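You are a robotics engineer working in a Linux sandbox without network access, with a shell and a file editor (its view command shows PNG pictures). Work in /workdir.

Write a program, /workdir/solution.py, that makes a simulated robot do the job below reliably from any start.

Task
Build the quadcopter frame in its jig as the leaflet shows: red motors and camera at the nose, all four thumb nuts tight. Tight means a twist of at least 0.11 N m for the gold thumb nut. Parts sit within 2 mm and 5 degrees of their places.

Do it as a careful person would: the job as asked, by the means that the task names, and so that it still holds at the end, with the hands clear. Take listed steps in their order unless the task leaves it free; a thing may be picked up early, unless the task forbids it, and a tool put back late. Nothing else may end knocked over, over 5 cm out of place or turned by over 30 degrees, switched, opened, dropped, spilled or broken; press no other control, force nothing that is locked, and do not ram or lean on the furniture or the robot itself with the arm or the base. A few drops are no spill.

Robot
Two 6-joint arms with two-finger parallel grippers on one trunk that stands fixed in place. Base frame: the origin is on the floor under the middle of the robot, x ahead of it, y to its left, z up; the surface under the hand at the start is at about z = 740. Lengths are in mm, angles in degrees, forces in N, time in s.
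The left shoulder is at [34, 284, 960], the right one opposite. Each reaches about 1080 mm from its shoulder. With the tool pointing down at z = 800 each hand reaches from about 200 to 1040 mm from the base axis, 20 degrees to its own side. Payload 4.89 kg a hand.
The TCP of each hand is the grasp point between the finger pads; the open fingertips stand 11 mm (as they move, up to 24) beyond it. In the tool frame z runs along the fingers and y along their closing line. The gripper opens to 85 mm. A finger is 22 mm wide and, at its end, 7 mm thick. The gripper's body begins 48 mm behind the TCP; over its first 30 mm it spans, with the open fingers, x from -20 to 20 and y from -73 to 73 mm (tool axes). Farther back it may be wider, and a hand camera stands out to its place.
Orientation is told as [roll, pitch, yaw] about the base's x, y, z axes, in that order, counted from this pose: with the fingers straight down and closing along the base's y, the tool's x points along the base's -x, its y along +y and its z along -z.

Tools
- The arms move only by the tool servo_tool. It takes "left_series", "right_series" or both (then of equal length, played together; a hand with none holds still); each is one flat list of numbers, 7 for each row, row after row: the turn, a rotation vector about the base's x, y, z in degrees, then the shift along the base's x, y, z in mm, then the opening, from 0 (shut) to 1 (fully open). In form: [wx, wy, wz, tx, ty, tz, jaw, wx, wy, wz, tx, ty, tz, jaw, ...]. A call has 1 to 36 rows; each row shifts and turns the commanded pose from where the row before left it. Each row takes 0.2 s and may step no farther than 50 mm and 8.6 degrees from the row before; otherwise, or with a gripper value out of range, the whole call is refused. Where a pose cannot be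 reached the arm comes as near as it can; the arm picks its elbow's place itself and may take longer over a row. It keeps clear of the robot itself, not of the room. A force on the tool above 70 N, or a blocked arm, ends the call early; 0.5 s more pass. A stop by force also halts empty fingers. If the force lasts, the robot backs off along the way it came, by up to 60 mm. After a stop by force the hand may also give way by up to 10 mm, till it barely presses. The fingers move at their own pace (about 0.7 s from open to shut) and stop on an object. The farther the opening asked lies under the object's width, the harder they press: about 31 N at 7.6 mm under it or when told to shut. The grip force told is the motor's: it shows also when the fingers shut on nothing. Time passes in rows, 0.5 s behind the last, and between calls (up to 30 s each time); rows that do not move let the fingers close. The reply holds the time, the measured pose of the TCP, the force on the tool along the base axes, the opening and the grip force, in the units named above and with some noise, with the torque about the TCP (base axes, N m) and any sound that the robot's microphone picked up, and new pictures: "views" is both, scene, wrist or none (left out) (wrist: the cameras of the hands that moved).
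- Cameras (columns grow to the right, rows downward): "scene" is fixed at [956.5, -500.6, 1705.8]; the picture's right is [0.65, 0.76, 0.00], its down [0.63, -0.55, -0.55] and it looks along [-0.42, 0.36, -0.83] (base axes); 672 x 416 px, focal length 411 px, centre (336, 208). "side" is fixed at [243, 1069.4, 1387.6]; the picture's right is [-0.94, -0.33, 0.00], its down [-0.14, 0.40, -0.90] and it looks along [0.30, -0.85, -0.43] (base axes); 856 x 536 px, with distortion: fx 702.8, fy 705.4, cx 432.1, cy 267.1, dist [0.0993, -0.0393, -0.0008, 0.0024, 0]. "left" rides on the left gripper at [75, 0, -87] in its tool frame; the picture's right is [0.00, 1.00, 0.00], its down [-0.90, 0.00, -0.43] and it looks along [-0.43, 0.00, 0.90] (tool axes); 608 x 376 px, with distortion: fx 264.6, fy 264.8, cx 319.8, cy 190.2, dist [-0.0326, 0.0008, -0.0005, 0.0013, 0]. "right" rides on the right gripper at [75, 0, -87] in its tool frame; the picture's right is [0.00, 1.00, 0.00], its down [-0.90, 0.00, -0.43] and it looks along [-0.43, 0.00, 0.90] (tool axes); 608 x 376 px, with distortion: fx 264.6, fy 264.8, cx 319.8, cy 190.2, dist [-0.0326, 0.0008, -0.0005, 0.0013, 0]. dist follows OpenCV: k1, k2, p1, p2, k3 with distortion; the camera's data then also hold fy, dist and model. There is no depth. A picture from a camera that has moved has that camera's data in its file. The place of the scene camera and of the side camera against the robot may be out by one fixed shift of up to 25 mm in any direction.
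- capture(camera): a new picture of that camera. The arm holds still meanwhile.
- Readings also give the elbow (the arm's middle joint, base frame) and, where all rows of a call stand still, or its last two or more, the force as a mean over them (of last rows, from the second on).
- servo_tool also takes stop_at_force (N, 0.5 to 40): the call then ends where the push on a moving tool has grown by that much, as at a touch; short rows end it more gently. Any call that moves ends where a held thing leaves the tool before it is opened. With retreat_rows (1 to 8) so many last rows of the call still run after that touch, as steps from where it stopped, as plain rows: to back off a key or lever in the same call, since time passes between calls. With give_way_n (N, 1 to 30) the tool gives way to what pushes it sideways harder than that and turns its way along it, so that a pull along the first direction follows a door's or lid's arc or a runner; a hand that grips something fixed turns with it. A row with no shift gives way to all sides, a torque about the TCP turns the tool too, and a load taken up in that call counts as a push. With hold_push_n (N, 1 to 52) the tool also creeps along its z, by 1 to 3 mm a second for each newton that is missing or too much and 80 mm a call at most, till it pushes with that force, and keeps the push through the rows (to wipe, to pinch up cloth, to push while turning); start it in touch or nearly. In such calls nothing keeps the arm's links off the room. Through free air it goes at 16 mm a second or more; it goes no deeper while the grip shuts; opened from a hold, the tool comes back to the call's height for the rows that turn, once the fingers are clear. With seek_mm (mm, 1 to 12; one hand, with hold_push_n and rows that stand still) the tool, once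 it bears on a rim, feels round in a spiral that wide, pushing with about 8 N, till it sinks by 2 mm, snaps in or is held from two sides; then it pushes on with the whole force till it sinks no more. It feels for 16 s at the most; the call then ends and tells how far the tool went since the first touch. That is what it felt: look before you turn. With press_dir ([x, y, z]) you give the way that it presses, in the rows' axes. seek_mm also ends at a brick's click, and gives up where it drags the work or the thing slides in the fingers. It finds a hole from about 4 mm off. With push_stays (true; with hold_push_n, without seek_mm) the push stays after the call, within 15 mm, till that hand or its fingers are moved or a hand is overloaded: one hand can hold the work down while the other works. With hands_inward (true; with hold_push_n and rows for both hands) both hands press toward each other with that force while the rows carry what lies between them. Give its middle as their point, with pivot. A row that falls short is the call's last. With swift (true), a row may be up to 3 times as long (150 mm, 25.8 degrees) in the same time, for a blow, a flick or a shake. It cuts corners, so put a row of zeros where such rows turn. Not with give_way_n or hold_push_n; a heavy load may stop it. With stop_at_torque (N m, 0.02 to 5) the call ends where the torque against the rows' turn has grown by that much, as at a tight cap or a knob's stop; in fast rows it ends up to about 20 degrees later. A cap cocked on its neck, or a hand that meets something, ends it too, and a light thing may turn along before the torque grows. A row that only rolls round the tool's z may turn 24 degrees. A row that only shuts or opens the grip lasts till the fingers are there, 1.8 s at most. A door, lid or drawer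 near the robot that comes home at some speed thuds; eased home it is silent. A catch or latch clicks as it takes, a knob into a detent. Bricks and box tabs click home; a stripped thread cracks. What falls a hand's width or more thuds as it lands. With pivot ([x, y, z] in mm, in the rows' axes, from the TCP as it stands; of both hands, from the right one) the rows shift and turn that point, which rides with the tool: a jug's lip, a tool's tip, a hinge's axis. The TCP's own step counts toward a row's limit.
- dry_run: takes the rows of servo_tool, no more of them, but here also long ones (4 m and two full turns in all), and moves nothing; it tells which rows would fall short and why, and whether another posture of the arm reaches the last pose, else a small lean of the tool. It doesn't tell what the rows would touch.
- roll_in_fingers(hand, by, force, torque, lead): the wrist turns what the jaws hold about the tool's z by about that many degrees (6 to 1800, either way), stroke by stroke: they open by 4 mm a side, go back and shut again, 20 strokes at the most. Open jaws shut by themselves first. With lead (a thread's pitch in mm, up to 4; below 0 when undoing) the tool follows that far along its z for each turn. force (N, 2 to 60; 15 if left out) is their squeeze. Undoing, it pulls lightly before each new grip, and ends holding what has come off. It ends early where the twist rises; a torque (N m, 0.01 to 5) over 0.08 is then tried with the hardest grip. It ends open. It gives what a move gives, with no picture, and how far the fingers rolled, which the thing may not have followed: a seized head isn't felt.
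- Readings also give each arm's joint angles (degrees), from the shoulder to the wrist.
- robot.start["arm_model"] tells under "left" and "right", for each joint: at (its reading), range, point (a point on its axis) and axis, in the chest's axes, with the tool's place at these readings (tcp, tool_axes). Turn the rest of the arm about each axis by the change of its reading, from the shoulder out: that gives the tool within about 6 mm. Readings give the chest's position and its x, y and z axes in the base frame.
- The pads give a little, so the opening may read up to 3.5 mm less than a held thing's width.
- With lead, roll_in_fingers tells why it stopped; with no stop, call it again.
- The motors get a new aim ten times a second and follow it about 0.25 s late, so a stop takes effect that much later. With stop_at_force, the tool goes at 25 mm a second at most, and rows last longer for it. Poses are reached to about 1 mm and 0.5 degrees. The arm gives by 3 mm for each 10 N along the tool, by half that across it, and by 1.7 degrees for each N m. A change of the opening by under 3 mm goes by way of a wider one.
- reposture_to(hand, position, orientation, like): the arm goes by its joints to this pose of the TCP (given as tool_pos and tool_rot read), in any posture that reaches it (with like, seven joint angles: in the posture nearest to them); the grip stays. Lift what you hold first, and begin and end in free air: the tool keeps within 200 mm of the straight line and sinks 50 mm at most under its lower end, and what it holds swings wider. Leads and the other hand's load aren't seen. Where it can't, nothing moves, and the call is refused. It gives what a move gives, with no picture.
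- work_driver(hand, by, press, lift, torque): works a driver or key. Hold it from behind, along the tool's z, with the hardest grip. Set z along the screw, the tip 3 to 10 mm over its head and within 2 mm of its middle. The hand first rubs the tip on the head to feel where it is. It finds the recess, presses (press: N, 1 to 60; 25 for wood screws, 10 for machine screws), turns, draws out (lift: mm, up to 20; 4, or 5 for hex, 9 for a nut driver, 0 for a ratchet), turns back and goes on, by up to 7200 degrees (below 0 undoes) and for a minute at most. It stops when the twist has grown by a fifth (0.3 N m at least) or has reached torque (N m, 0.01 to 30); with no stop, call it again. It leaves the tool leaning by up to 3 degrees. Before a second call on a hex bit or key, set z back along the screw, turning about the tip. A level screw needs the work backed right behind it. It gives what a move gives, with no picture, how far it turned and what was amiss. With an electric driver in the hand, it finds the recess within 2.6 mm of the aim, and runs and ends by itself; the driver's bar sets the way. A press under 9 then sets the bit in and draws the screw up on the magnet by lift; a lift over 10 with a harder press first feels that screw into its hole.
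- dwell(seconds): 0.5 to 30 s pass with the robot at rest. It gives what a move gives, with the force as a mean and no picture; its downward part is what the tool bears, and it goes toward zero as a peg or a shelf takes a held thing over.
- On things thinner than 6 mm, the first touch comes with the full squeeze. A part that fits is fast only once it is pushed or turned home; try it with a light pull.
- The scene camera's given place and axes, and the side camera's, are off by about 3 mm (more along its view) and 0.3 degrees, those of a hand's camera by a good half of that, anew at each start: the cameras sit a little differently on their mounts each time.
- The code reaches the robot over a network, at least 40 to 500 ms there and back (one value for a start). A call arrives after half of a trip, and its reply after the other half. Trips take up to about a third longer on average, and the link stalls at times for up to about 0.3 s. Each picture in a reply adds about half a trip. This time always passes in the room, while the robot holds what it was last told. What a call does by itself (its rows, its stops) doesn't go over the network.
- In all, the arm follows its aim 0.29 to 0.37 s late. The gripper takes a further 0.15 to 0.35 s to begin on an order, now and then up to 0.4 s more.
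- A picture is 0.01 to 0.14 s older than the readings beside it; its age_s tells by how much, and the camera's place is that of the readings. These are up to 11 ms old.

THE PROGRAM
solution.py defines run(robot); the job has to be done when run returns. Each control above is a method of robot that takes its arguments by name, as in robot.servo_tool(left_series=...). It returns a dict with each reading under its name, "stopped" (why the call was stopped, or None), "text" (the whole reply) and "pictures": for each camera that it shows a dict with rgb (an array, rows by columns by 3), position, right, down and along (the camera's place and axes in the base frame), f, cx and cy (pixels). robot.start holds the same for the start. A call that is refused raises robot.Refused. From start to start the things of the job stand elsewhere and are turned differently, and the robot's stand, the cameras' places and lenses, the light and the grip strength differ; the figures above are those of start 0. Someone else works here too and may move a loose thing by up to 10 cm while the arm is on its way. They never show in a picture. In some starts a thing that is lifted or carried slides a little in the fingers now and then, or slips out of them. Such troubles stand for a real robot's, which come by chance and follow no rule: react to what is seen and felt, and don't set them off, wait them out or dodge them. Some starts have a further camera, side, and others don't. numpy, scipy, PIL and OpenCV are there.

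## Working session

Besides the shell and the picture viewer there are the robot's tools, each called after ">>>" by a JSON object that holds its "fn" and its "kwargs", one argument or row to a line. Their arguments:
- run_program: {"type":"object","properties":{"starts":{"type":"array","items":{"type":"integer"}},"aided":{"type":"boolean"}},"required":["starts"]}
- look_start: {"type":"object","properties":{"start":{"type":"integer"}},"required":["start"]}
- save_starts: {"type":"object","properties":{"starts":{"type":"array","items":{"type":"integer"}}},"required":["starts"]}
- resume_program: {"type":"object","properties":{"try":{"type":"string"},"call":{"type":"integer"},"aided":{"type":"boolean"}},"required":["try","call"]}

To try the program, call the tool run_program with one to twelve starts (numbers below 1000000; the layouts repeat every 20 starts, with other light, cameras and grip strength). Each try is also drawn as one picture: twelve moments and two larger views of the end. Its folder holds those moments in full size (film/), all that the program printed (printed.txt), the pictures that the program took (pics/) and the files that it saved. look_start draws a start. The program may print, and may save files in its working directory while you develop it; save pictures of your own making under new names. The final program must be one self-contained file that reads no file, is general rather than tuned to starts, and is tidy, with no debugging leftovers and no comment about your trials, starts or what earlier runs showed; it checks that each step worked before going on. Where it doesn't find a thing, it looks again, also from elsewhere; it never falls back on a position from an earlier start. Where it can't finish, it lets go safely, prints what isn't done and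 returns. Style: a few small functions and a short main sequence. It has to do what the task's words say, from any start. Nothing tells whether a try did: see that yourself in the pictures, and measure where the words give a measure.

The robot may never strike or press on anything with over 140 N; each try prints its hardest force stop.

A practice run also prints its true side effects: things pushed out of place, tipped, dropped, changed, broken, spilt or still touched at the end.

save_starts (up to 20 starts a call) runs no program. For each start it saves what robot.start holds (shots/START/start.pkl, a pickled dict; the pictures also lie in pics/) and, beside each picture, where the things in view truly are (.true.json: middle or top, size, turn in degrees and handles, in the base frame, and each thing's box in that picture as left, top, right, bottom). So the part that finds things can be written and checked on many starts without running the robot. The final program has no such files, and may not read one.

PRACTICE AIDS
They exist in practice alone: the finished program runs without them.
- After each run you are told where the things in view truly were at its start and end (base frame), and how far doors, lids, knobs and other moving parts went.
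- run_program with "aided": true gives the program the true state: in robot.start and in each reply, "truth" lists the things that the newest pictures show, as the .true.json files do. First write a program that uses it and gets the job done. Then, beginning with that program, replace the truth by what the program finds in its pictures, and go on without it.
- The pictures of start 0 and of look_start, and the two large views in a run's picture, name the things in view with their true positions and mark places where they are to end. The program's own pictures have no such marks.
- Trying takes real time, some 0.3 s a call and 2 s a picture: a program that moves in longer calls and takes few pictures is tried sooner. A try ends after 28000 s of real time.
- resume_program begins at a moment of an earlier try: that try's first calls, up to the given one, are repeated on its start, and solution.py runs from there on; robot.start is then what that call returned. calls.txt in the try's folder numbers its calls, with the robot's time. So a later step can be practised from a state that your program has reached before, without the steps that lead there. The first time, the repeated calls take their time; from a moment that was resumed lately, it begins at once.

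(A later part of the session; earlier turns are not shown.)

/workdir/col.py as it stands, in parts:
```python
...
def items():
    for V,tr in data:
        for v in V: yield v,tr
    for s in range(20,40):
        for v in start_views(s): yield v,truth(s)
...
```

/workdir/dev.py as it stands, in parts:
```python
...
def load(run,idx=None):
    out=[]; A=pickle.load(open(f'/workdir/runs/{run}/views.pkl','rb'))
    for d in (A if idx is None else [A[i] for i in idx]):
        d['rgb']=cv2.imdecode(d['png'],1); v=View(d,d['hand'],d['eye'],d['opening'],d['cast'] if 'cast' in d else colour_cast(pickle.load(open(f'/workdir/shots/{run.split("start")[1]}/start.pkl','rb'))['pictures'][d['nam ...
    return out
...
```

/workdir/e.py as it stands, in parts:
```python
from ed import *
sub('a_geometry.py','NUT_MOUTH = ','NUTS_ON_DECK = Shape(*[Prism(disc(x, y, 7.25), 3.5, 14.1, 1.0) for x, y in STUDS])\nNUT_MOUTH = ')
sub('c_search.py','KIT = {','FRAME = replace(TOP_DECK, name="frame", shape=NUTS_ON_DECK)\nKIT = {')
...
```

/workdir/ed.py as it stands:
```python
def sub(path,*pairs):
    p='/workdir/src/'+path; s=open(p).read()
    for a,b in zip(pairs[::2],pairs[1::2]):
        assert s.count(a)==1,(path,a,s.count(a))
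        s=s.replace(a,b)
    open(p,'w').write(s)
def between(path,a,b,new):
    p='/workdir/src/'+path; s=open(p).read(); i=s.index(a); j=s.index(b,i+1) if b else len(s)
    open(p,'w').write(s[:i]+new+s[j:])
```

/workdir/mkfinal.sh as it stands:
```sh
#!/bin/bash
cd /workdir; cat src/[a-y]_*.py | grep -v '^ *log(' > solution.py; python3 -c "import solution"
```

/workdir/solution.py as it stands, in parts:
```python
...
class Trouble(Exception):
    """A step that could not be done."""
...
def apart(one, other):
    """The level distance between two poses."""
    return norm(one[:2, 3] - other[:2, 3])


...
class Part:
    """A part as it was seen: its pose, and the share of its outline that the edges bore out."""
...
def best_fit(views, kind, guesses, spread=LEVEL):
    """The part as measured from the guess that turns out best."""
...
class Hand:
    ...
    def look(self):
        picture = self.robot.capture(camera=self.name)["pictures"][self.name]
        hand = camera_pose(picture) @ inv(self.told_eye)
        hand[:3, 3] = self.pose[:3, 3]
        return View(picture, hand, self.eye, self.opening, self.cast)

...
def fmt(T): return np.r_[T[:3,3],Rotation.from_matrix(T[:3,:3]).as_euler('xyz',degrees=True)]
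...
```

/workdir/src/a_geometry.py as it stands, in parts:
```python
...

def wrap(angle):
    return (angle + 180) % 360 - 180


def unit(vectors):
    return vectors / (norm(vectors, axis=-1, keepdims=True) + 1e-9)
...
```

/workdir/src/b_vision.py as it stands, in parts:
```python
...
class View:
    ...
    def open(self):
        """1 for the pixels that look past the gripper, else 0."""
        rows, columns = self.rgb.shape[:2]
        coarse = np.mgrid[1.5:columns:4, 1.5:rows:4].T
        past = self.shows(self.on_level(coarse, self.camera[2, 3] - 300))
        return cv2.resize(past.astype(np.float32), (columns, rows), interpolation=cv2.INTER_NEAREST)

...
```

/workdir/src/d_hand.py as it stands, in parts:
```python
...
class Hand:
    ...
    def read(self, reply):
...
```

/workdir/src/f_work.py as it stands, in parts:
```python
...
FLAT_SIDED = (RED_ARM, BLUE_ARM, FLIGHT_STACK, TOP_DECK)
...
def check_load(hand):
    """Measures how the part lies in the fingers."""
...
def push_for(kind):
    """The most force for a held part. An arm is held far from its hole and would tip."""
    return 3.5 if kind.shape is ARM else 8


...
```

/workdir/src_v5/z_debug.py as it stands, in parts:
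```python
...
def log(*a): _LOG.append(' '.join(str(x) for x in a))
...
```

View /workdir/runs/031_start58/film.png

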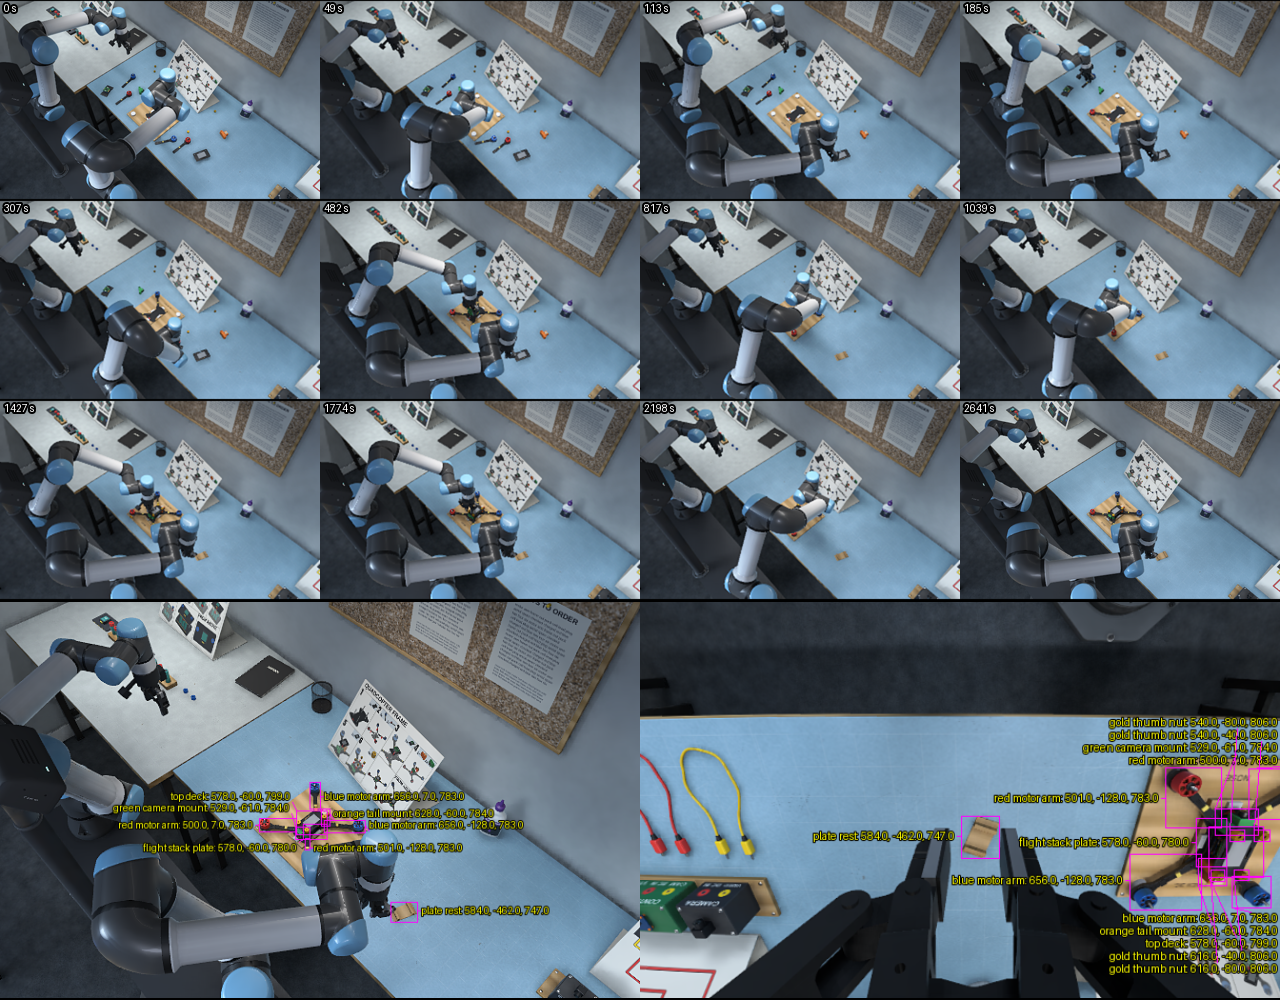

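```bash
cd /workdir && cat > t25.py <<'EOF'
import glob,re,sys,numpy as np
from collections import defaultdict
rows=defaultdict(list)
for r in sorted(sum((glob.glob(f'/workdir/runs/{g}_*') for g in sys.argv[1:]),[])):
    try: txt=open(r+'/log.txt').read()
    except: continue
    for blk in txt.split('\nGRIP ')[1:]:
        name=re.match(r'(.*?) (left|right)',blk).group(1).split()[-1]
        H=[[float(x) for x in re.findall(r'-?\d+\.?\d*',l)] for l in blk.split('\n') if l.startswith('HELD')]
        if not H: continue
        T=[l[8:] for l in blk.split('\n') if l.startswith('TROUBLE')]
        rows[name].append((r[14:],[(h[0],h[1],h[5],h[6]) for h in H],blk.count('\nENTER'),blk.count('\nHOME'),T[0][-38:] if T else ''))
for name,R in rows.items():
    ok=[r for r in R if not r[4] and len(r[1])==2]
    a=np.array([r[1] for r in ok])
    print('==',name,len(R),'ok',len(ok),'first x',np.percentile(a[:,0,0],[0,5,95,100]).round(2),'second x',np.percentile(a[:,1,0],[0,5,95,100]).round(2),'sup',np.percentile(a[:,1,3],[0,5,50]).round(2))
    for r in R:
        if (r[4] and 'measured one' not in r[4]) or r[2]>2 or r[3]>3 or max(np.hypot(h[0],h[1]) for h in r[1])>1.1: print('  ',*r)
EOF
python3 t25.py 021 022 023 031 | cut -c1-190
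```

```text
== arm 176 ok 155 first x [-0.79 -0.18  0.52  0.65] second x [-0.38 -0.28  0.11  0.37] sup [0.7  0.78 0.85]
   021_start13 [(-0.08, 0.25, -0.0, 0.92), (0.23, -0.06, -0.01, 0.87)] 1 13 tor arm did not slide down to its seat
   021_start4 [(0.45, 0.17, -0.01, 0.94), (0.5, -0.11, 0.0, 0.8)] 1 13 tor arm did not slide down to its seat
   022_start12 [(-0.13, 0.04, -0.0, 0.85), (-0.03, -0.09, 0.01, 0.82)] 1 7 tor arm did not slide down to its seat
   023_start41 [(0.34, 0.21, -0.01, 0.92), (0.1, -0.06, 0.0, 0.88)] 1 7 tor arm did not slide down to its seat
   023_start42 [(0.01, 0.26, -0.01, 0.88), (0.45, -0.09, -0.0, 0.83)] 1 7 tor arm did not slide down to its seat
   031_start56 [(0.66, 0.44, -0.02, 0.91), (0.6, -0.21, -0.01, 0.64)] 1 7 tor arm did not slide down to its seat
   031_start56 [(0.26, 0.39, -0.02, 0.92), (0.27, -0.17, -0.01, 0.85)] 1 7 tor arm did not slide down to its seat
   031_start56 [(0.15, 0.33, -0.01, 0.94), (0.41, -0.1, -0.01, 0.8)] 1 7 tor arm did not slide down to its seat
   031_start62 [(0.26, 0.23, -0.01, 0.96), (0.0, -0.1, 0.0, 0.83)] 1 7 tor arm did not slide down to its seat
== stack 43 ok 37 first x [-0.16 -0.06  0.81  1.92] second x [-0.92 -0.68 -0.02  0.03] sup [0.76 0.79 0.85]
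   021_start13 [(0.42, -0.11, 0.0, 0.8), (-1.68, 0.89, 0.0, 0.59)] 1 13 t stack did not slide down to its seat
   021_start5 [(0.59, 0.0, -0.01, 0.84), (-2.04, 0.96, 0.0, 0.48)] 0 0 the left hand touched something
   023_start40 [(0.41, 0.07, 0.01, 0.78), (-1.47, -1.38, -0.01, 0.59)] 0 0 the left hand touched something
   023_start45 [(1.92, 0.19, 0.0, 0.79), (-0.27, 0.02, 0.01, 0.85)] 1 1 
== mount 76 ok 74 first x [-0.57 -0.39  0.47  0.66] second x [-0.35 -0.21  0.74  1.4 ] sup [0.47 0.55 0.79]
   021_start3 [(0.31, -0.18, -0.09, 0.73), (1.14, 0.08, 0.04, 0.56)] 1 1 
   021_start5 [(0.08, -0.19, -0.38, 0.87), (1.32, -0.17, -0.09, 0.52)] 1 1 
   022_start12 [(-0.9, 0.01, -0.2, 0.2)] 0 0 e camera mount has slid in the fingers
   023_start47 [(0.14, 0.22, 0.05, 0.88), (1.33, 0.22, -0.16, 0.5)] 1 1 
   031_start63 [(0.13, 0.09, -0.21, 0.88), (1.4, 0.37, -0.27, 0.48)] 1 1 
== deck 39 ok 37 first x [-0.45 -0.33  0.39  0.53] second x [-0.08 -0.07  0.64  0.78] sup [0.8  0.83 0.93]
   021_start5 [(0.29, 0.15, 0.0, 0.96), (-0.6, -0.86, 0.01, 0.41)] 1 13 op deck did not slide down to its seat
   031_start62 [(-0.3, 0.05, -0.01, 0.92), (-1.04, -0.51, -0.0, 0.63)] 1 3 the right hand touched something
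== nut 151 ok 144 first x [-0.29 -0.18  0.65  0.96] second x [-0.6  -0.38  0.13  1.16] sup [0.69 0.76 0.85]
   021_start5 [(0.35, 0.09, -0.0, 0.69), (1.16, -0.19, -0.0, 0.78)] 1 0 
   022_start9 [(0.06, -0.16, -0.0, 0.82), (2.38, 0.21, -0.0, 0.94)] 1 0  thumb nut did not go down to the deck
   031_start58 [(0.33, -0.03, 0.0, 0.95), (2.39, 0.03, 0.0, 0.85)] 1 0  thumb nut did not go down to the deck
```

```bash
cd /workdir && cp -r src src_v6 && python3 - <<'EOF'
from ed import *
between('f_work.py','def check_load(','def push_for(','''def check_load(hand):
    """Measures how the part lies in the fingers. One that has slid may have tilted too."""
    kind, view = hand.load.kind, hand.look()
    expected = view.hand @ hand.load.where
    spread = (3, 3, 0.02, 0.02, 0.02, 0.05 if kind in FLAT_SIDED else 2)
    seen = best_fit([view], kind, [expected], spread)
    log("HELD", fmt(inv(view.hand) @ seen.where @ inv(hand.load.where)), round(seen.support, 2))
    if seen.support < 0.4 or apart(seen.where, expected) > 1.5:
        raise Trouble(f"the {kind.name} has slid in the fingers")
    hand.load = Part(kind, inv(view.hand) @ seen.where)


''')
EOF
./mkfinal.sh; python3 - <<'EOF'
import ast,re
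s=open('/workdir/solution.py').read(); t=ast.parse(s)
names=set()
for n in ast.walk(t):
    if isinstance(n,(ast.FunctionDef,ast.ClassDef)): names.add(n.name)
    if isinstance(n,ast.Name) and isinstance(n.ctx,ast.Store): names.add(n.id)
    if isinstance(n,ast.alias): names.add((n.asname or n.name))
print('used once:',[n for n in names if len(re.findall(r'\b'+n+r'\b',s))<2])
import builtins
args={a.arg for n in ast.walk(t) if isinstance(n,ast.arguments) for a in n.args+n.kwonlyargs+[x for x in (n.vararg,n.kwarg) if x]}
print('undefined:',{n.id for n in ast.walk(t) if isinstance(n,ast.Name)}-names-args-set(dir(builtins)))
print('longest:',sorted([(n.end_lineno-n.lineno+1,n.name) for n in ast.walk(t) if isinstance(n,ast.FunctionDef)])[-5:])
EOF
grep -n "#" solution.py | grep -v -- "-----"; grep -n "open(\|pickle\|truth\|print(" solution.py
```

```text
used once: ['wrap']
undefined: {'trouble'}
longest: [(20, 'calibrate'), (20, 'edges'), (22, 'tumbled_poses'), (23, 'likeness'), (25, 'fit_edges')]
197:# The jig's frame lies on the table under its middle, with x toward the tail.
235:# The leaflet leans back from the middle of its front edge; it is taken as a solid wedge.
1427:# Turning the nuts turns the frame within its play, and an arm that is still loose stays behind.
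330:    def open(self):
1230:        print(f"A part fell: {trouble}.")
1361:            print(f"Trying again: {trouble}.")
1445:        print(f"The {hand.name} hand is not parked: {trouble}.")
1455:        print(f"Stopped: {trouble}.")
1459:        print("The frame is built and its four thumb nuts are tight.")
1461:        print("Not done:", "; ".join(step for step in done if not done[step]))
```

```bash
cd /workdir && python3 - <<'EOF'
from ed import *
sub('a_geometry.py','''def wrap(angle):
    return (angle + 180) % 360 - 180


''','')
EOF
./mkfinal.sh; cp solution.py final_a.py; md5sum solution.py; wc -l solution.py; tail -22 solution.py
```

```text
dcfceb7b8fd3fbdf39b8f5fcb18d76ec  solution.py
1457 solution.py
        if hand.load or hand.jaw == 0:
            free_hand(bench, hand)
        bench.park(hand)
    except (Trouble, hand.robot.Refused) as trouble:
        hand.set_jaw(FULL_OPENING)
        print(f"The {hand.name} hand is not parked: {trouble}.")


def run(robot):
    bench, done = Bench(robot), {title(*step): False for step in STEPS}
    try:
        bench.survey()
        for work, kind, seat in STEPS:
            done[title(work, kind, seat)] = work(bench, kind, seat)
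    except (Trouble, robot.Refused) as trouble:
        print(f"Stopped: {trouble}.")
    for hand in sorted(bench.hands.values(), key=lambda one: one.aim[2, 3]):
        withdraw(bench, hand)
    if all(done.values()):
        print("The frame is built and its four thumb nuts are tight.")
    else:
        print("Not done:", "; ".join(step for step in done if not done[step]))
```

>>> {"fn": "run_program", "kwargs": {
  "starts": [64,65,66,67,68,69,70,71,72,73,74,75]
}}

```text
start 64: the program ran to its end; ended at 2339 s after 807 calls; force stops 0; side effects: none; picture: runs/032_start64/film.png
truly, at the start (base frame, mm): red motor arm middle [677.0, 97.0, 760.0], turned -171.0 degrees; red motor arm middle [635.0, -594.0, 760.0], turned 149.0 degrees; blue motor arm middle [682.0, -356.0, 760.0], turned 128.0 degrees; blue motor arm middle [709.0, 175.0, 760.0], turned 2.0 degrees; flight stack plate middle [663.0, 278.0, 751.0], turned -144.0 degrees; green camera mount middle [975.0, 240.0, 753.0], turned 97.0 degrees; orange tail mount middle [845.0, -410.0, 753.0], turned -10.0 degrees; top deck middle [645.0, -483.0, 756.0], turned -91.0 degrees; gold thumb nut middle [775.0, 349.0, 746.0], turned 125.0 degrees; gold thumb nut middle [826.0, 103.0, 746.0], turned 104.0 degrees; gold thumb nut middle [770.0, -394.0, 746.0], turned -83.0 degrees; gold thumb nut middle [995.0, -486.0, 746.0], turned 174.0 degrees; plate rest middle [645.0, -483.0, 747.0], turned -91.0 degrees; bottom plate middle [728.0, -110.0, 783.0], turned -90.0 degrees
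truly, at the end (base frame, mm): red motor arm middle [650.0, -43.0, 783.0], turned 130.0 degrees; red motor arm middle [650.0, -177.0, 783.0], turned -130.0 degrees; blue motor arm middle [806.0, -177.0, 783.0], turned -50.0 degrees; blue motor arm middle [806.0, -42.0, 783.0], turned 50.0 degrees; flight stack plate middle [728.0, -110.0, 780.0], turned -90.0 degrees; green camera mount middle [679.0, -110.0, 784.0], turned -90.0 degrees; orange tail mount middle [777.0, -109.0, 784.0], turned -90.0 degrees; top deck middle [727.0, -110.0, 799.0], turned -90.0 degrees; gold thumb nut middle [766.0, -90.0, 806.0], turned 75.0 degrees; gold thumb nut middle [690.0, -90.0, 806.0], turned 66.0 degrees; gold thumb nut middle [766.0, -130.0, 806.0], turned -73.0 degrees; gold thumb nut middle [690.0, -130.0, 806.0], turned 81.0 degrees; plate rest middle [645.0, -483.0, 747.0], turned -91.0 degrees
The frame is built and its four thumb nuts are tight.

start 65: the program ran to its end; ended at 1955 s after 571 calls; force stops 0; side effects: none; picture: runs/032_start65/film.png
truly, at the start (base frame, mm): red motor arm middle [587.0, 230.0, 760.0], turned 8.0 degrees; red motor arm middle [787.0, -245.0, 760.0], turned -89.0 degrees; blue motor arm middle [613.0, -251.0, 760.0], turned 35.0 degrees; blue motor arm middle [804.0, 212.0, 760.0], turned 34.0 degrees; flight stack plate middle [630.0, 348.0, 751.0], turned 117.0 degrees; green camera mount middle [956.0, 278.0, 753.0], turned 100.0 degrees; orange tail mount middle [732.0, -378.0, 753.0], turned -79.0 degrees; top deck middle [579.0, -402.0, 756.0], turned -87.0 degrees; gold thumb nut middle [783.0, 456.0, 746.0], turned -166.0 degrees; gold thumb nut middle [884.0, 318.0, 746.0], turned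 -106.0 degrees; gold thumb nut middle [845.0, -426.0, 746.0], turned -169.0 degrees; gold thumb nut middle [868.0, -361.0, 746.0], turned 125.0 degrees; bottom plate middle [678.0, -10.0, 783.0], turned -90.0 degrees; plate rest middle [579.0, -402.0, 747.0], turned -87.0 degrees
truly, at the end (base frame, mm): red motor arm middle [600.0, 57.0, 783.0], turned 130.0 degrees; red motor arm middle [600.0, -78.0, 783.0], turned -130.0 degrees; blue motor arm middle [756.0, -77.0, 783.0], turned -50.0 degrees; blue motor arm middle [756.0, 58.0, 783.0], turned 50.0 degrees; flight stack plate middle [678.0, -10.0, 780.0], turned 90.0 degrees; green camera mount middle [629.0, -10.0, 784.0], turned -90.0 degrees; orange tail mount middle [728.0, -10.0, 784.0], turned -90.0 degrees; top deck middle [678.0, -10.0, 799.0], turned -90.0 degrees; gold thumb nut middle [716.0, 10.0, 806.0], turned 136.0 degrees; gold thumb nut middle [640.0, 10.0, 806.0], turned -149.0 degrees; gold thumb nut middle [716.0, -30.0, 806.0], turned -169.0 degrees; gold thumb nut middle [640.0, -30.0, 806.0], turned 116.0 degrees; plate rest middle [579.0, -402.0, 747.0], turned -87.0 degrees
Trying again: the red motor arm did not slide down to its seat.
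The frame is built and its four thumb nuts are tight.

start 66: the program ran to its end; ended at 1956 s after 661 calls; force stops 0; side effects: none; picture: runs/032_start66/film.png
truly, at the start (base frame, mm): red motor arm middle [655.0, 133.0, 760.0], turned 5.0 degrees; red motor arm middle [505.0, -343.0, 760.0], turned -31.0 degrees; blue motor arm middle [746.0, -318.0, 760.0], turned -94.0 degrees; blue motor arm middle [456.0, 132.0, 760.0], turned -94.0 degrees; flight stack plate middle [655.0, 227.0, 751.0], turned -144.0 degrees; green camera mount middle [676.0, 49.0, 753.0], turned 43.0 degrees; orange tail mount middle [622.0, -288.0, 753.0], turned -110.0 degrees; top deck middle [467.0, -473.0, 756.0], turned -97.0 degrees; gold thumb nut middle [657.0, 316.0, 746.0], turned -8.0 degrees; gold thumb nut middle [733.0, 287.0, 746.0], turned 112.0 degrees; gold thumb nut middle [563.0, -499.0, 746.0], turned 140.0 degrees; gold thumb nut middle [641.0, -579.0, 746.0], turned 138.0 degrees; bottom plate middle [578.0, -110.0, 783.0], turned -90.0 degrees; plate rest middle [467.0, -473.0, 747.0], turned -97.0 degrees; leaflet middle [911.0, -37.0, 873.0], turned -88.0 degrees
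truly, at the end (base frame, mm): red motor arm middle [500.0, -43.0, 783.0], turned 130.0 degrees; red motor arm middle [500.0, -177.0, 783.0], turned -130.0 degrees; blue motor arm middle [656.0, -177.0, 783.0], turned -50.0 degrees; blue motor arm middle [656.0, -43.0, 783.0], turned 50.0 degrees; flight stack plate middle [578.0, -110.0, 780.0], turned -90.0 degrees; green camera mount middle [530.0, -110.0, 784.0], turned -90.0 degrees; orange tail mount middle [628.0, -110.0, 784.0], turned -90.0 degrees; top deck middle [578.0, -110.0, 799.0], turned -90.0 degrees; gold thumb nut middle [540.0, -130.0, 806.0], turned -116.0 degrees; gold thumb nut middle [616.0, -90.0, 806.0], turned 70.0 degrees; gold thumb nut middle [616.0, -130.0, 806.0], turned 174.0 degrees; gold thumb nut middle [540.0, -90.0, 806.0], turned 169.0 degrees; plate rest middle [467.0, -473.0, 747.0], turned -97.0 degrees
The frame is built and its four thumb nuts are tight.

start 67: the program ran to its end; ended at 2901 s after 1082 calls; force stops 0; side effects: none; picture: runs/032_start67/film.png
truly, at the start (base frame, mm): red motor arm middle [570.0, 53.0, 760.0], turned -4.0 degrees; red motor arm middle [558.0, -421.0, 760.0], turned -9.0 degrees; blue motor arm middle [581.0, -320.0, 760.0], turned -3.0 degrees; blue motor arm middle [502.0, 153.0, 760.0], turned -18.0 degrees; flight stack plate middle [809.0, 208.0, 751.0], turned 65.0 degrees; green camera mount middle [700.0, 120.0, 753.0], turned 85.0 degrees; orange tail mount middle [753.0, -502.0, 753.0], turned -170.0 degrees; top deck middle [531.0, -538.0, 756.0], turned -104.0 degrees; gold thumb nut middle [611.0, 273.0, 746.0], turned 103.0 degrees; gold thumb nut middle [616.0, 113.0, 746.0], turned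 168.0 degrees; gold thumb nut middle [747.0, -374.0, 746.0], turned -124.0 degrees; gold thumb nut middle [628.0, -526.0, 746.0], turned -92.0 degrees; bottom plate middle [578.0, -160.0, 783.0], turned -90.0 degrees; plate rest middle [531.0, -538.0, 747.0], turned -104.0 degrees; leaflet middle [908.0, -82.0, 873.0], turned -92.0 degrees
truly, at the end (base frame, mm): red motor arm middle [500.0, -93.0, 783.0], turned 131.0 degrees; red motor arm middle [500.0, -227.0, 783.0], turned -130.0 degrees; blue motor arm middle [656.0, -228.0, 783.0], turned -50.0 degrees; blue motor arm middle [656.0, -93.0, 783.0], turned 51.0 degrees; flight stack plate middle [578.0, -161.0, 780.0], turned 90.0 degrees; green camera mount middle [530.0, -160.0, 784.0], turned -91.0 degrees; orange tail mount middle [628.0, -161.0, 784.0], turned -90.0 degrees; top deck middle [578.0, -161.0, 799.0], turned -90.0 degrees; gold thumb nut middle [616.0, -141.0, 806.0], turned 42.0 degrees; gold thumb nut middle [540.0, -140.0, 806.0], turned 88.0 degrees; gold thumb nut middle [540.0, -180.0, 806.0], turned 134.0 degrees; gold thumb nut middle [616.0, -181.0, 806.0], turned -79.0 degrees; plate rest middle [531.0, -538.0, 747.0], turned -104.0 degrees
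Trying again: the red motor arm is not where it was seen.
The frame is built and its four thumb nuts are tight.

start 68: the program ran to its end; ended at 2477 s after 904 calls; force stops 0; side effects: none; picture: runs/032_start68/film.png
truly, at the start (base frame, mm): red motor arm middle [709.0, 93.0, 760.0], turned -162.0 degrees; red motor arm middle [652.0, -392.0, 760.0], turned 10.0 degrees; blue motor arm middle [687.0, -304.0, 760.0], turned -15.0 degrees; blue motor arm middle [641.0, 198.0, 760.0], turned -21.0 degrees; flight stack plate middle [625.0, 308.0, 751.0], turned 105.0 degrees; green camera mount middle [739.0, 308.0, 753.0], turned 162.0 degrees; orange tail mount middle [1030.0, -378.0, 753.0], turned -64.0 degrees; top deck middle [758.0, -496.0, 756.0], turned -109.0 degrees; gold thumb nut middle [774.0, 225.0, 746.0], turned 36.0 degrees; gold thumb nut middle [892.0, 115.0, 746.0], turned -106.0 degrees; gold thumb nut middle [970.0, -392.0, 746.0], turned 7.0 degrees; gold thumb nut middle [796.0, -423.0, 746.0], turned 79.0 degrees; bottom plate middle [728.0, -110.0, 783.0], turned -90.0 degrees
truly, at the end (base frame, mm): red motor arm middle [651.0, -43.0, 783.0], turned 130.0 degrees; red motor arm middle [650.0, -178.0, 783.0], turned -130.0 degrees; blue motor arm middle [806.0, -178.0, 783.0], turned -50.0 degrees; blue motor arm middle [806.0, -43.0, 783.0], turned 50.0 degrees; flight stack plate middle [728.0, -110.0, 780.0], turned 89.0 degrees; green camera mount middle [680.0, -110.0, 784.0], turned -91.0 degrees; orange tail mount middle [779.0, -111.0, 784.0], turned -91.0 degrees; top deck middle [728.0, -111.0, 799.0], turned -91.0 degrees; gold thumb nut middle [766.0, -91.0, 806.0], turned -14.0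 degrees; gold thumb nut middle [690.0, -90.0, 806.0], turned -140.0 degrees; gold thumb nut middle [690.0, -130.0, 806.0], turned -47.0 degrees; gold thumb nut middle [766.0, -131.0, 806.0], turned 82.0 degrees
Trying again: the flight stack is not where it was seen.
The frame is built and its four thumb nuts are tight.

start 69: the program ran to its end; ended at 1982 s after 668 calls; force stops 0; side effects: none; picture: runs/032_start69/film.png
truly, at the start (base frame, mm): red motor arm middle [660.0, 40.0, 760.0], turned -12.0 degrees; red motor arm middle [736.0, -437.0, 760.0], turned 2.0 degrees; blue motor arm middle [751.0, -361.0, 760.0], turned 12.0 degrees; blue motor arm middle [780.0, 111.0, 760.0], turned 99.0 degrees; flight stack plate middle [839.0, 288.0, 751.0], turned -24.0 degrees; green camera mount middle [707.0, 272.0, 753.0], turned -52.0 degrees; orange tail mount middle [967.0, -546.0, 753.0], turned -36.0 degrees; top deck middle [715.0, -527.0, 756.0], turned -58.0 degrees; gold thumb nut middle [838.0, 198.0, 746.0], turned -12.0 degrees; gold thumb nut middle [857.0, 111.0, 746.0], turned -162.0 degrees; gold thumb nut middle [944.0, -357.0, 746.0], turned 118.0 degrees; gold thumb nut middle [864.0, -528.0, 746.0], turned -74.0 degrees; bottom plate middle [728.0, -160.0, 783.0], turned -90.0 degrees; plate rest middle [715.0, -527.0, 747.0], turned -58.0 degrees
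truly, at the end (base frame, mm): red motor arm middle [651.0, -92.0, 783.0], turned 129.0 degrees; red motor arm middle [649.0, -226.0, 783.0], turned -131.0 degrees; blue motor arm middle [805.0, -228.0, 783.0], turned -51.0 degrees; blue motor arm middle [806.0, -94.0, 783.0], turned 49.0 degrees; flight stack plate middle [728.0, -160.0, 780.0], turned -91.0 degrees; green camera mount middle [679.0, -159.0, 784.0], turned -91.0 degrees; orange tail mount middle [778.0, -161.0, 784.0], turned -91.0 degrees; top deck middle [728.0, -160.0, 799.0], turned -91.0 degrees; gold thumb nut middle [766.0, -141.0, 806.0], turned 135.0 degrees; gold thumb nut middle [690.0, -139.0, 806.0], turned 166.0 degrees; gold thumb nut middle [690.0, -179.0, 806.0], turned 165.0 degrees; gold thumb nut middle [766.0, -181.0, 806.0], turned -62.0 degrees
Trying again: the blue motor arm is not where it was seen.
Trying again: the left hand was stopped: stopped in row 8 (left hand): the held thing left the tool; the commanded pose is now the measured one.
Stopped: the left hand was stopped: it fell short.
Not done: tighten the thumb nut at (38, 20)

start 70: the program ran to its end; ended at 2058 s after 924 calls; force stops 0; side effects: air base was pushed out of place; picture: runs/032_start70/film.png
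truly, at the start (base frame, mm): red motor arm middle [425.0, 68.0, 760.0], turned -1.0 degrees; red motor arm middle [703.0, -271.0, 760.0], turned -82.0 degrees; blue motor arm middle [533.0, -374.0, 760.0], turned -14.0 degrees; blue motor arm middle [428.0, 201.0, 760.0], turned 94.0 degrees; flight stack plate middle [645.0, 210.0, 751.0], turned 7.0 degrees; green camera mount middle [565.0, 26.0, 753.0], turned 114.0 degrees; orange tail mount middle [739.0, -411.0, 753.0], turned -46.0 degrees; top deck middle [555.0, -470.0, 756.0], turned -119.0 degrees; gold thumb nut middle [496.0, 266.0, 746.0], turned 141.0 degrees; gold thumb nut middle [725.0, 147.0, 746.0], turned -15.0 degrees; gold thumb nut middle [604.0, -569.0, 746.0], turned 68.0 degrees; gold thumb nut middle [672.0, -591.0, 746.0], turned 111.0 degrees; bottom plate middle [528.0, -160.0, 783.0], turned -90.0 degrees; leaflet middle [880.0, -137.0, 873.0], turned -101.0 degrees; plate rest middle [555.0, -470.0, 747.0], turned -119.0 degrees; pen pot middle [953.0, 250.0, 789.0], turned -90.0 degrees
truly, at the end (base frame, mm): red motor arm middle [355.0, -165.0, 768.0], turned 174.0 degrees; red motor arm middle [339.0, -226.0, 763.0], turned -161.0 degrees; blue motor arm middle [482.0, -305.0, 772.0], turned -74.0 degrees; blue motor arm middle [545.0, -189.0, 789.0], turned 19.0 degrees; flight stack plate middle [441.0, -210.0, 784.0], turned 62.0 degrees; green camera mount middle [477.0, -162.0, 774.0], turned -93.0 degrees; orange tail mount middle [739.0, -411.0, 753.0], turned -46.0 degrees; top deck middle [555.0, -470.0, 756.0], turned -119.0 degrees; gold thumb nut middle [496.0, 266.0, 746.0], turned 141.0 degrees; gold thumb nut middle [725.0, 147.0, 746.0], turned -15.0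 degrees; gold thumb nut middle [604.0, -569.0, 746.0], turned 68.0 degrees; gold thumb nut middle [672.0, -591.0, 746.0], turned 111.0 degrees; plate rest middle [555.0, -470.0, 747.0], turned -119.0 degrees; bottom plate middle [442.0, -209.0, 781.0], turned -118.0 degrees
Trying again: the left hand was stopped: stopped in row 10 (left hand): the held thing left the tool; the commanded pose is now the measured one.
Trying again: the flight stack has slid in the fingers.
Trying again: the camera mount has slid in the fingers.
A part fell: the left hand was stopped: stopped in row 7 (left hand): the held thing left the tool; the commanded pose is now the measured one.
Trying again: the camera mount did not slide down to its seat.
Trying again: the camera mount did not slide down to its seat.
Trying again: the camera mount did not slide down to its seat.
Trying again: the camera mount did not slide down to its seat.
Trying again: the camera mount did not slide down to its seat.
Trying again: the camera mount did not slide down to its seat.
Trying again: the camera mount is not in its seat.
Trying again: the camera mount is not in its seat.
Stopped: the camera mount could not be fitted.
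Not done: fit the camera mount at (-38, 0); fit the tail mount at (38, 0); fit the top deck at (0, 0); fit the thumb nut at (38, -20); fit the thumb nut at (-38, -20); fit the thumb nut at (38, 20); fit the thumb nut at (-38, 20); square_up the frame at (0, 0); tighten the thumb nut at (-38, 20); tighten the thumb nut at (38, -20); tighten the thumb nut at (-38, -20); tighten the thumb nut at (38, 20)

start 71: the program ran to its end; ended at 2655 s after 809 calls; force stops 0; side effects: none; picture: runs/032_start71/film.png
truly, at the start (base frame, mm): red motor arm middle [588.0, 180.0, 760.0], turned -148.0 degrees; red motor arm middle [652.0, -295.0, 760.0], turned -5.0 degrees; blue motor arm middle [640.0, -209.0, 760.0], turned 1.0 degrees; blue motor arm middle [606.0, 286.0, 760.0], turned 6.0 degrees; flight stack plate middle [585.0, 385.0, 751.0], turned -143.0 degrees; green camera mount middle [744.0, 360.0, 753.0], turned -128.0 degrees; orange tail mount middle [826.0, -206.0, 753.0], turned -117.0 degrees; top deck middle [715.0, -398.0, 756.0], turned -73.0 degrees; gold thumb nut middle [859.0, 440.0, 746.0], turned 89.0 degrees; gold thumb nut middle [817.0, 165.0, 746.0], turned 100.0 degrees; gold thumb nut middle [766.0, -312.0, 746.0], turned -68.0 degrees; gold thumb nut middle [639.0, -489.0, 746.0], turned 132.0 degrees; bottom plate middle [678.0, -10.0, 783.0], turned -90.0 degrees; plate rest middle [715.0, -398.0, 747.0], turned -73.0 degrees
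truly, at the end (base frame, mm): red motor arm middle [600.0, 57.0, 783.0], turned 131.0 degrees; red motor arm middle [600.0, -77.0, 783.0], turned -131.0 degrees; blue motor arm middle [756.0, -77.0, 783.0], turned -50.0 degrees; blue motor arm middle [756.0, 57.0, 783.0], turned 50.0 degrees; flight stack plate middle [678.0, -10.0, 780.0], turned -90.0 degrees; green camera mount middle [630.0, -9.0, 784.0], turned -90.0 degrees; orange tail mount middle [728.0, -9.0, 784.0], turned -90.0 degrees; top deck middle [678.0, -10.0, 799.0], turned -90.0 degrees; gold thumb nut middle [640.0, 10.0, 806.0], turned 10.0 degrees; gold thumb nut middle [716.0, 10.0, 806.0], turned -5.0 degrees; gold thumb nut middle [640.0, -30.0, 806.0], turned -117.0 degrees; gold thumb nut middle [716.0, -30.0, 806.0], turned 124.0 degrees; plate rest middle [715.0, -398.0, 747.0], turned -73.0 degrees
Trying again: the left hand was stopped: stopped in row 15 (left hand): the held thing left the tool; the commanded pose is now the measured one.
Trying again: the left hand was stopped: stopped in row 24 (left hand): the held thing left the tool; the commanded pose is now the measured one.
The frame is built and its four thumb nuts are tight.

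start 72: the program ran to its end; ended at 1794 s after 566 calls; force stops 0; side effects: none; picture: runs/032_start72/film.png
truly, at the start (base frame, mm): red motor arm middle [595.0, 73.0, 760.0], turned -115.0 degrees; red motor arm middle [519.0, -447.0, 760.0], turned 168.0 degrees; blue motor arm middle [537.0, -355.0, 760.0], turned 2.0 degrees; blue motor arm middle [550.0, 216.0, 760.0], turned 38.0 degrees; flight stack plate middle [466.0, 73.0, 751.0], turned -165.0 degrees; green camera mount middle [826.0, 36.0, 753.0], turned -155.0 degrees; orange tail mount middle [731.0, -344.0, 753.0], turned -67.0 degrees; top deck middle [536.0, -535.0, 756.0], turned -96.0 degrees; gold thumb nut middle [752.0, 33.0, 746.0], turned 55.0 degrees; gold thumb nut middle [686.0, 194.0, 746.0], turned -143.0 degrees; gold thumb nut middle [682.0, -541.0, 746.0], turned -106.0 degrees; gold thumb nut middle [665.0, -434.0, 746.0], turned 128.0 degrees; bottom plate middle [578.0, -160.0, 783.0], turned -90.0 degrees; leaflet middle [916.0, -227.0, 873.0], turned -85.0 degrees
truly, at the end (base frame, mm): red motor arm middle [500.0, -93.0, 783.0], turned 130.0 degrees; red motor arm middle [501.0, -227.0, 783.0], turned -130.0 degrees; blue motor arm middle [656.0, -228.0, 783.0], turned -50.0 degrees; blue motor arm middle [656.0, -92.0, 783.0], turned 50.0 degrees; flight stack plate middle [578.0, -160.0, 780.0], turned -90.0 degrees; green camera mount middle [529.0, -160.0, 784.0], turned -90.0 degrees; orange tail mount middle [628.0, -160.0, 784.0], turned -90.0 degrees; top deck middle [578.0, -160.0, 799.0], turned -90.0 degrees; gold thumb nut middle [540.0, -140.0, 806.0], turned -22.0 degrees; gold thumb nut middle [616.0, -140.0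, 806.0], turned 177.0 degrees; gold thumb nut middle [540.0, -180.0, 806.0], turned -109.0 degrees; gold thumb nut middle [616.0, -180.0, 806.0], turned 145.0 degrees; plate rest middle [536.0, -535.0, 747.0], turned -96.0 degrees
The frame is built and its four thumb nuts are tight.

start 73: the program ran to its end; ended at 597 s after 303 calls; force stops 0; side effects: none; picture: runs/032_start73/film.png
truly, at the start (base frame, mm): red motor arm middle [838.0, 356.0, 760.0], turned -14.0 degrees; red motor arm middle [880.0, -77.0, 760.0], turned -100.0 degrees; blue motor arm middle [573.0, -330.0, 760.0], turned -94.0 degrees; blue motor arm middle [648.0, 325.0, 760.0], turned 169.0 degrees; flight stack plate middle [984.0, 363.0, 751.0], turned -120.0 degrees; green camera mount middle [654.0, 510.0, 753.0], turned -124.0 degrees; orange tail mount middle [805.0, -356.0, 753.0], turned 150.0 degrees; top deck middle [744.0, -255.0, 756.0], turned -86.0 degrees; gold thumb nut middle [690.0, 420.0, 746.0], turned -104.0 degrees; gold thumb nut middle [760.0, 249.0, 746.0], turned 136.0 degrees; gold thumb nut middle [896.0, -248.0, 746.0], turned 30.0 degrees; gold thumb nut middle [932.0, -261.0, 746.0], turned 126.0 degrees; bottom plate middle [728.0, 40.0, 783.0], turned -90.0 degrees; plate rest middle [744.0, -255.0, 747.0], turned -86.0 degrees
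truly, at the end (base frame, mm): red motor arm middle [651.0, 108.0, 783.0], turned 129.0 degrees; red motor arm middle [650.0, -28.0, 783.0], turned -130.0 degrees; blue motor arm middle [806.0, -28.0, 783.0], turned -50.0 degrees; blue motor arm middle [806.0, 107.0, 783.0], turned 50.0 degrees; flight stack plate middle [613.0, 288.0, 751.0], turned 130.0 degrees; green camera mount middle [654.0, 510.0, 753.0], turned -124.0 degrees; orange tail mount middle [805.0, -356.0, 753.0], turned 150.0 degrees; top deck middle [744.0, -255.0, 756.0], turned -86.0 degrees; gold thumb nut middle [690.0, 420.0, 746.0], turned -104.0 degrees; gold thumb nut middle [760.0, 249.0, 746.0], turned 136.0 degrees; gold thumb nut middle [896.0, -248.0, 746.0], turned 30.0 degrees; gold thumb nut middle [932.0, -261.0, 746.0], turned 126.0 degrees
Trying again: the red motor arm did not slide down to its seat.
Trying again: the red motor arm is not where it was seen.
A part fell: the left hand was stopped: stopped in row 36 (left hand): the held thing left the tool; the commanded pose is now the measured one.
Stopped: no loose flight stack was found.
Not done: fit the flight stack at (0, 0); fit the camera mount at (-38, 0); fit the tail mount at (38, 0); fit the top deck at (0, 0); fit the thumb nut at (38, -20); fit the thumb nut at (-38, -20); fit the thumb nut at (38, 20); fit the thumb nut at (-38, 20); square_up the frame at (0, 0); tighten the thumb nut at (-38, 20); tighten the thumb nut at (38, -20); tighten the thumb nut at (-38, -20); tighten the thumb nut at (38, 20)

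start 74: the program ran to its end; ended at 2457 s after 914 calls; force stops 0; side effects: none; picture: runs/032_start74/film.png
truly, at the start (base frame, mm): red motor arm middle [825.0, 214.0, 760.0], turned 101.0 degrees; red motor arm middle [747.0, -578.0, 760.0], turned 9.0 degrees; blue motor arm middle [542.0, -396.0, 760.0], turned -108.0 degrees; blue motor arm middle [506.0, 178.0, 760.0], turned 71.0 degrees; flight stack plate middle [670.0, 236.0, 751.0], turned -157.0 degrees; green camera mount middle [557.0, 56.0, 753.0], turned -153.0 degrees; orange tail mount middle [700.0, -491.0, 753.0], turned -122.0 degrees; top deck middle [560.0, -553.0, 756.0], turned -90.0 degrees; gold thumb nut middle [746.0, 167.0, 746.0], turned 175.0 degrees; gold thumb nut middle [585.0, 153.0, 746.0], turned 81.0 degrees; gold thumb nut middle [670.0, -424.0, 746.0], turned 24.0 degrees; gold thumb nut middle [785.0, -515.0, 746.0], turned 73.0 degrees; bottom plate middle [628.0, -160.0, 783.0], turned -90.0 degrees; leaflet middle [893.0, -123.0, 873.0], turned -86.0 degrees; plate rest middle [560.0, -553.0, 747.0], turned -90.0 degrees
truly, at the end (base frame, mm): red motor arm middle [550.0, -93.0, 783.0], turned 130.0 degrees; red motor arm middle [550.0, -228.0, 783.0], turned -130.0 degrees; blue motor arm middle [706.0, -228.0, 783.0], turned -50.0 degrees; blue motor arm middle [705.0, -93.0, 783.0], turned 50.0 degrees; flight stack plate middle [628.0, -160.0, 780.0], turned -90.0 degrees; green camera mount middle [579.0, -161.0, 784.0], turned -90.0 degrees; orange tail mount middle [678.0, -160.0, 784.0], turned -90.0 degrees; top deck middle [628.0, -160.0, 799.0], turned -90.0 degrees; gold thumb nut middle [590.0, -141.0, 806.0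], turned 145.0 degrees; gold thumb nut middle [666.0, -140.0, 806.0], turned 39.0 degrees; gold thumb nut middle [666.0, -180.0, 806.0], turned 43.0 degrees; gold thumb nut middle [590.0, -181.0, 806.0], turned 71.0 degrees; plate rest middle [560.0, -553.0, 747.0], turned -90.0 degrees
The frame is built and its four thumb nuts are tight.

start 75: the program ran to its end; ended at 2752 s after 919 calls; force stops 0; side effects: none; picture: runs/032_start75/film.png
truly, at the start (base frame, mm): red motor arm middle [715.0, 202.0, 760.0], turned 6.0 degrees; red motor arm middle [536.0, -300.0, 760.0], turned 6.0 degrees; blue motor arm middle [704.0, -255.0, 760.0], turned -10.0 degrees; blue motor arm middle [531.0, 172.0, 760.0], turned 5.0 degrees; flight stack plate middle [705.0, 448.0, 751.0], turned -49.0 degrees; green camera mount middle [565.0, 340.0, 753.0], turned -11.0 degrees; orange tail mount middle [845.0, -469.0, 753.0], turned 154.0 degrees; top deck middle [570.0, -399.0, 756.0], turned -78.0 degrees; gold thumb nut middle [700.0, 304.0, 746.0], turned -27.0 degrees; gold thumb nut middle [715.0, 256.0, 746.0], turned -81.0 degrees; gold thumb nut middle [771.0, -343.0, 746.0], turned 21.0 degrees; gold thumb nut middle [741.0, -383.0, 746.0], turned 44.0 degrees; bottom plate middle [628.0, -10.0, 783.0], turned -90.0 degrees; plate rest middle [570.0, -399.0, 747.0], turned -78.0 degrees
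truly, at the end (base frame, mm): red motor arm middle [549.0, 58.0, 783.0], turned 130.0 degrees; red motor arm middle [550.0, -77.0, 783.0], turned -130.0 degrees; blue motor arm middle [705.0, -78.0, 783.0], turned -50.0 degrees; blue motor arm middle [706.0, 57.0, 783.0], turned 50.0 degrees; flight stack plate middle [628.0, -10.0, 780.0], turned -90.0 degrees; green camera mount middle [579.0, -10.0, 784.0], turned -90.0 degrees; orange tail mount middle [677.0, -10.0, 784.0], turned -90.0 degrees; top deck middle [627.0, -10.0, 799.0], turned -90.0 degrees; gold thumb nut middle [666.0, 10.0, 806.0], turned -44.0 degrees; gold thumb nut middle [590.0, 10.0, 806.0], turned -141.0 degrees; gold thumb nut middle [666.0, -30.0, 806.0], turned -4.0 degrees; gold thumb nut middle [590.0, -30.0, 806.0], turned 63.0 degrees; plate rest middle [570.0, -399.0, 747.0], turned -78.0 degrees
Trying again: the thumb nut is not where it was seen.
The frame is built and its four thumb nuts are tight.
```

```bash
cd /workdir; for s in 69 70 73; do ls runs/032_start$s/pics | grep -c png; ls runs/032_start$s/pics | tail -3 | tr '\n' ' '; done; tail -28 runs/032_start69/calls.txt | tr '\n' ';'; echo; cat runs/032_start73/pics/$(ls runs/032_start73/pics | grep json | tail -1) | head -c 700; ls runs/032_start69 runs/032_start69/film
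```

```text
158
714_right.png 720_right.json 720_right.png 172
988_left.png 990_left.json 990_left.png 82
346_right.png 348_right.json 348_right.png 641 1849.0 s roll_in_fingers;642 1850.6 s servo_tool;643 1869.0 s roll_in_fingers;644 1870.4 s servo_tool;645 1885.9 s roll_in_fingers;646 1887.2 s servo_tool;647 1888.9 s servo_tool;648 1890.5 s servo_tool;649 1895.0 s servo_tool;650 1895.1 s capture;651 1897.1 s servo_tool;652 1898.7 s servo_tool;653 1900.2 s servo_tool;654 1901.7 s servo_tool;655 1903.9 s servo_tool;656 1904.0 s capture;657 1906.0 s servo_tool;658 1922.6 s roll_in_fingers;659 1924.0 s servo_tool;660 1941.8 s roll_in_fingers;661 1943.2 s servo_tool;662 1959.5 s roll_in_fingers;663 1960.8 s servo_tool;664 1962.5 s servo_tool;665 1964.2 s servo_tool;666 1969.7 s servo_tool;667 1975.6 s servo_tool;668 1981.5 s servo_tool;
{"position": [573.4, -431.3, 1146.8], "right": [-0.0026, 1.0, 0.0025], "down": [0.9014, 0.0012, 0.4331], "along": [0.4331, 0.0034, -0.9014], "f": 264.6, "cx": 319.8, "cy": 190.2, "fy": 264.8, "dist": [-0.0326, 0.0008, -0.0005, 0.0013, 0], "model": "radial", "age_s": 0.02}runs/032_start69:
calls.txt
film
film.png
pics
printed.txt
solution.py

runs/032_start69/film:
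00_0s.png
01_48s.png
02_108s.png
03_155s.png
04_248s.png
05_381s.png
06_589s.png
07_853s.png
08_1097s.png
09_1331s.png
10_1655s.png
11_1982s.png
```

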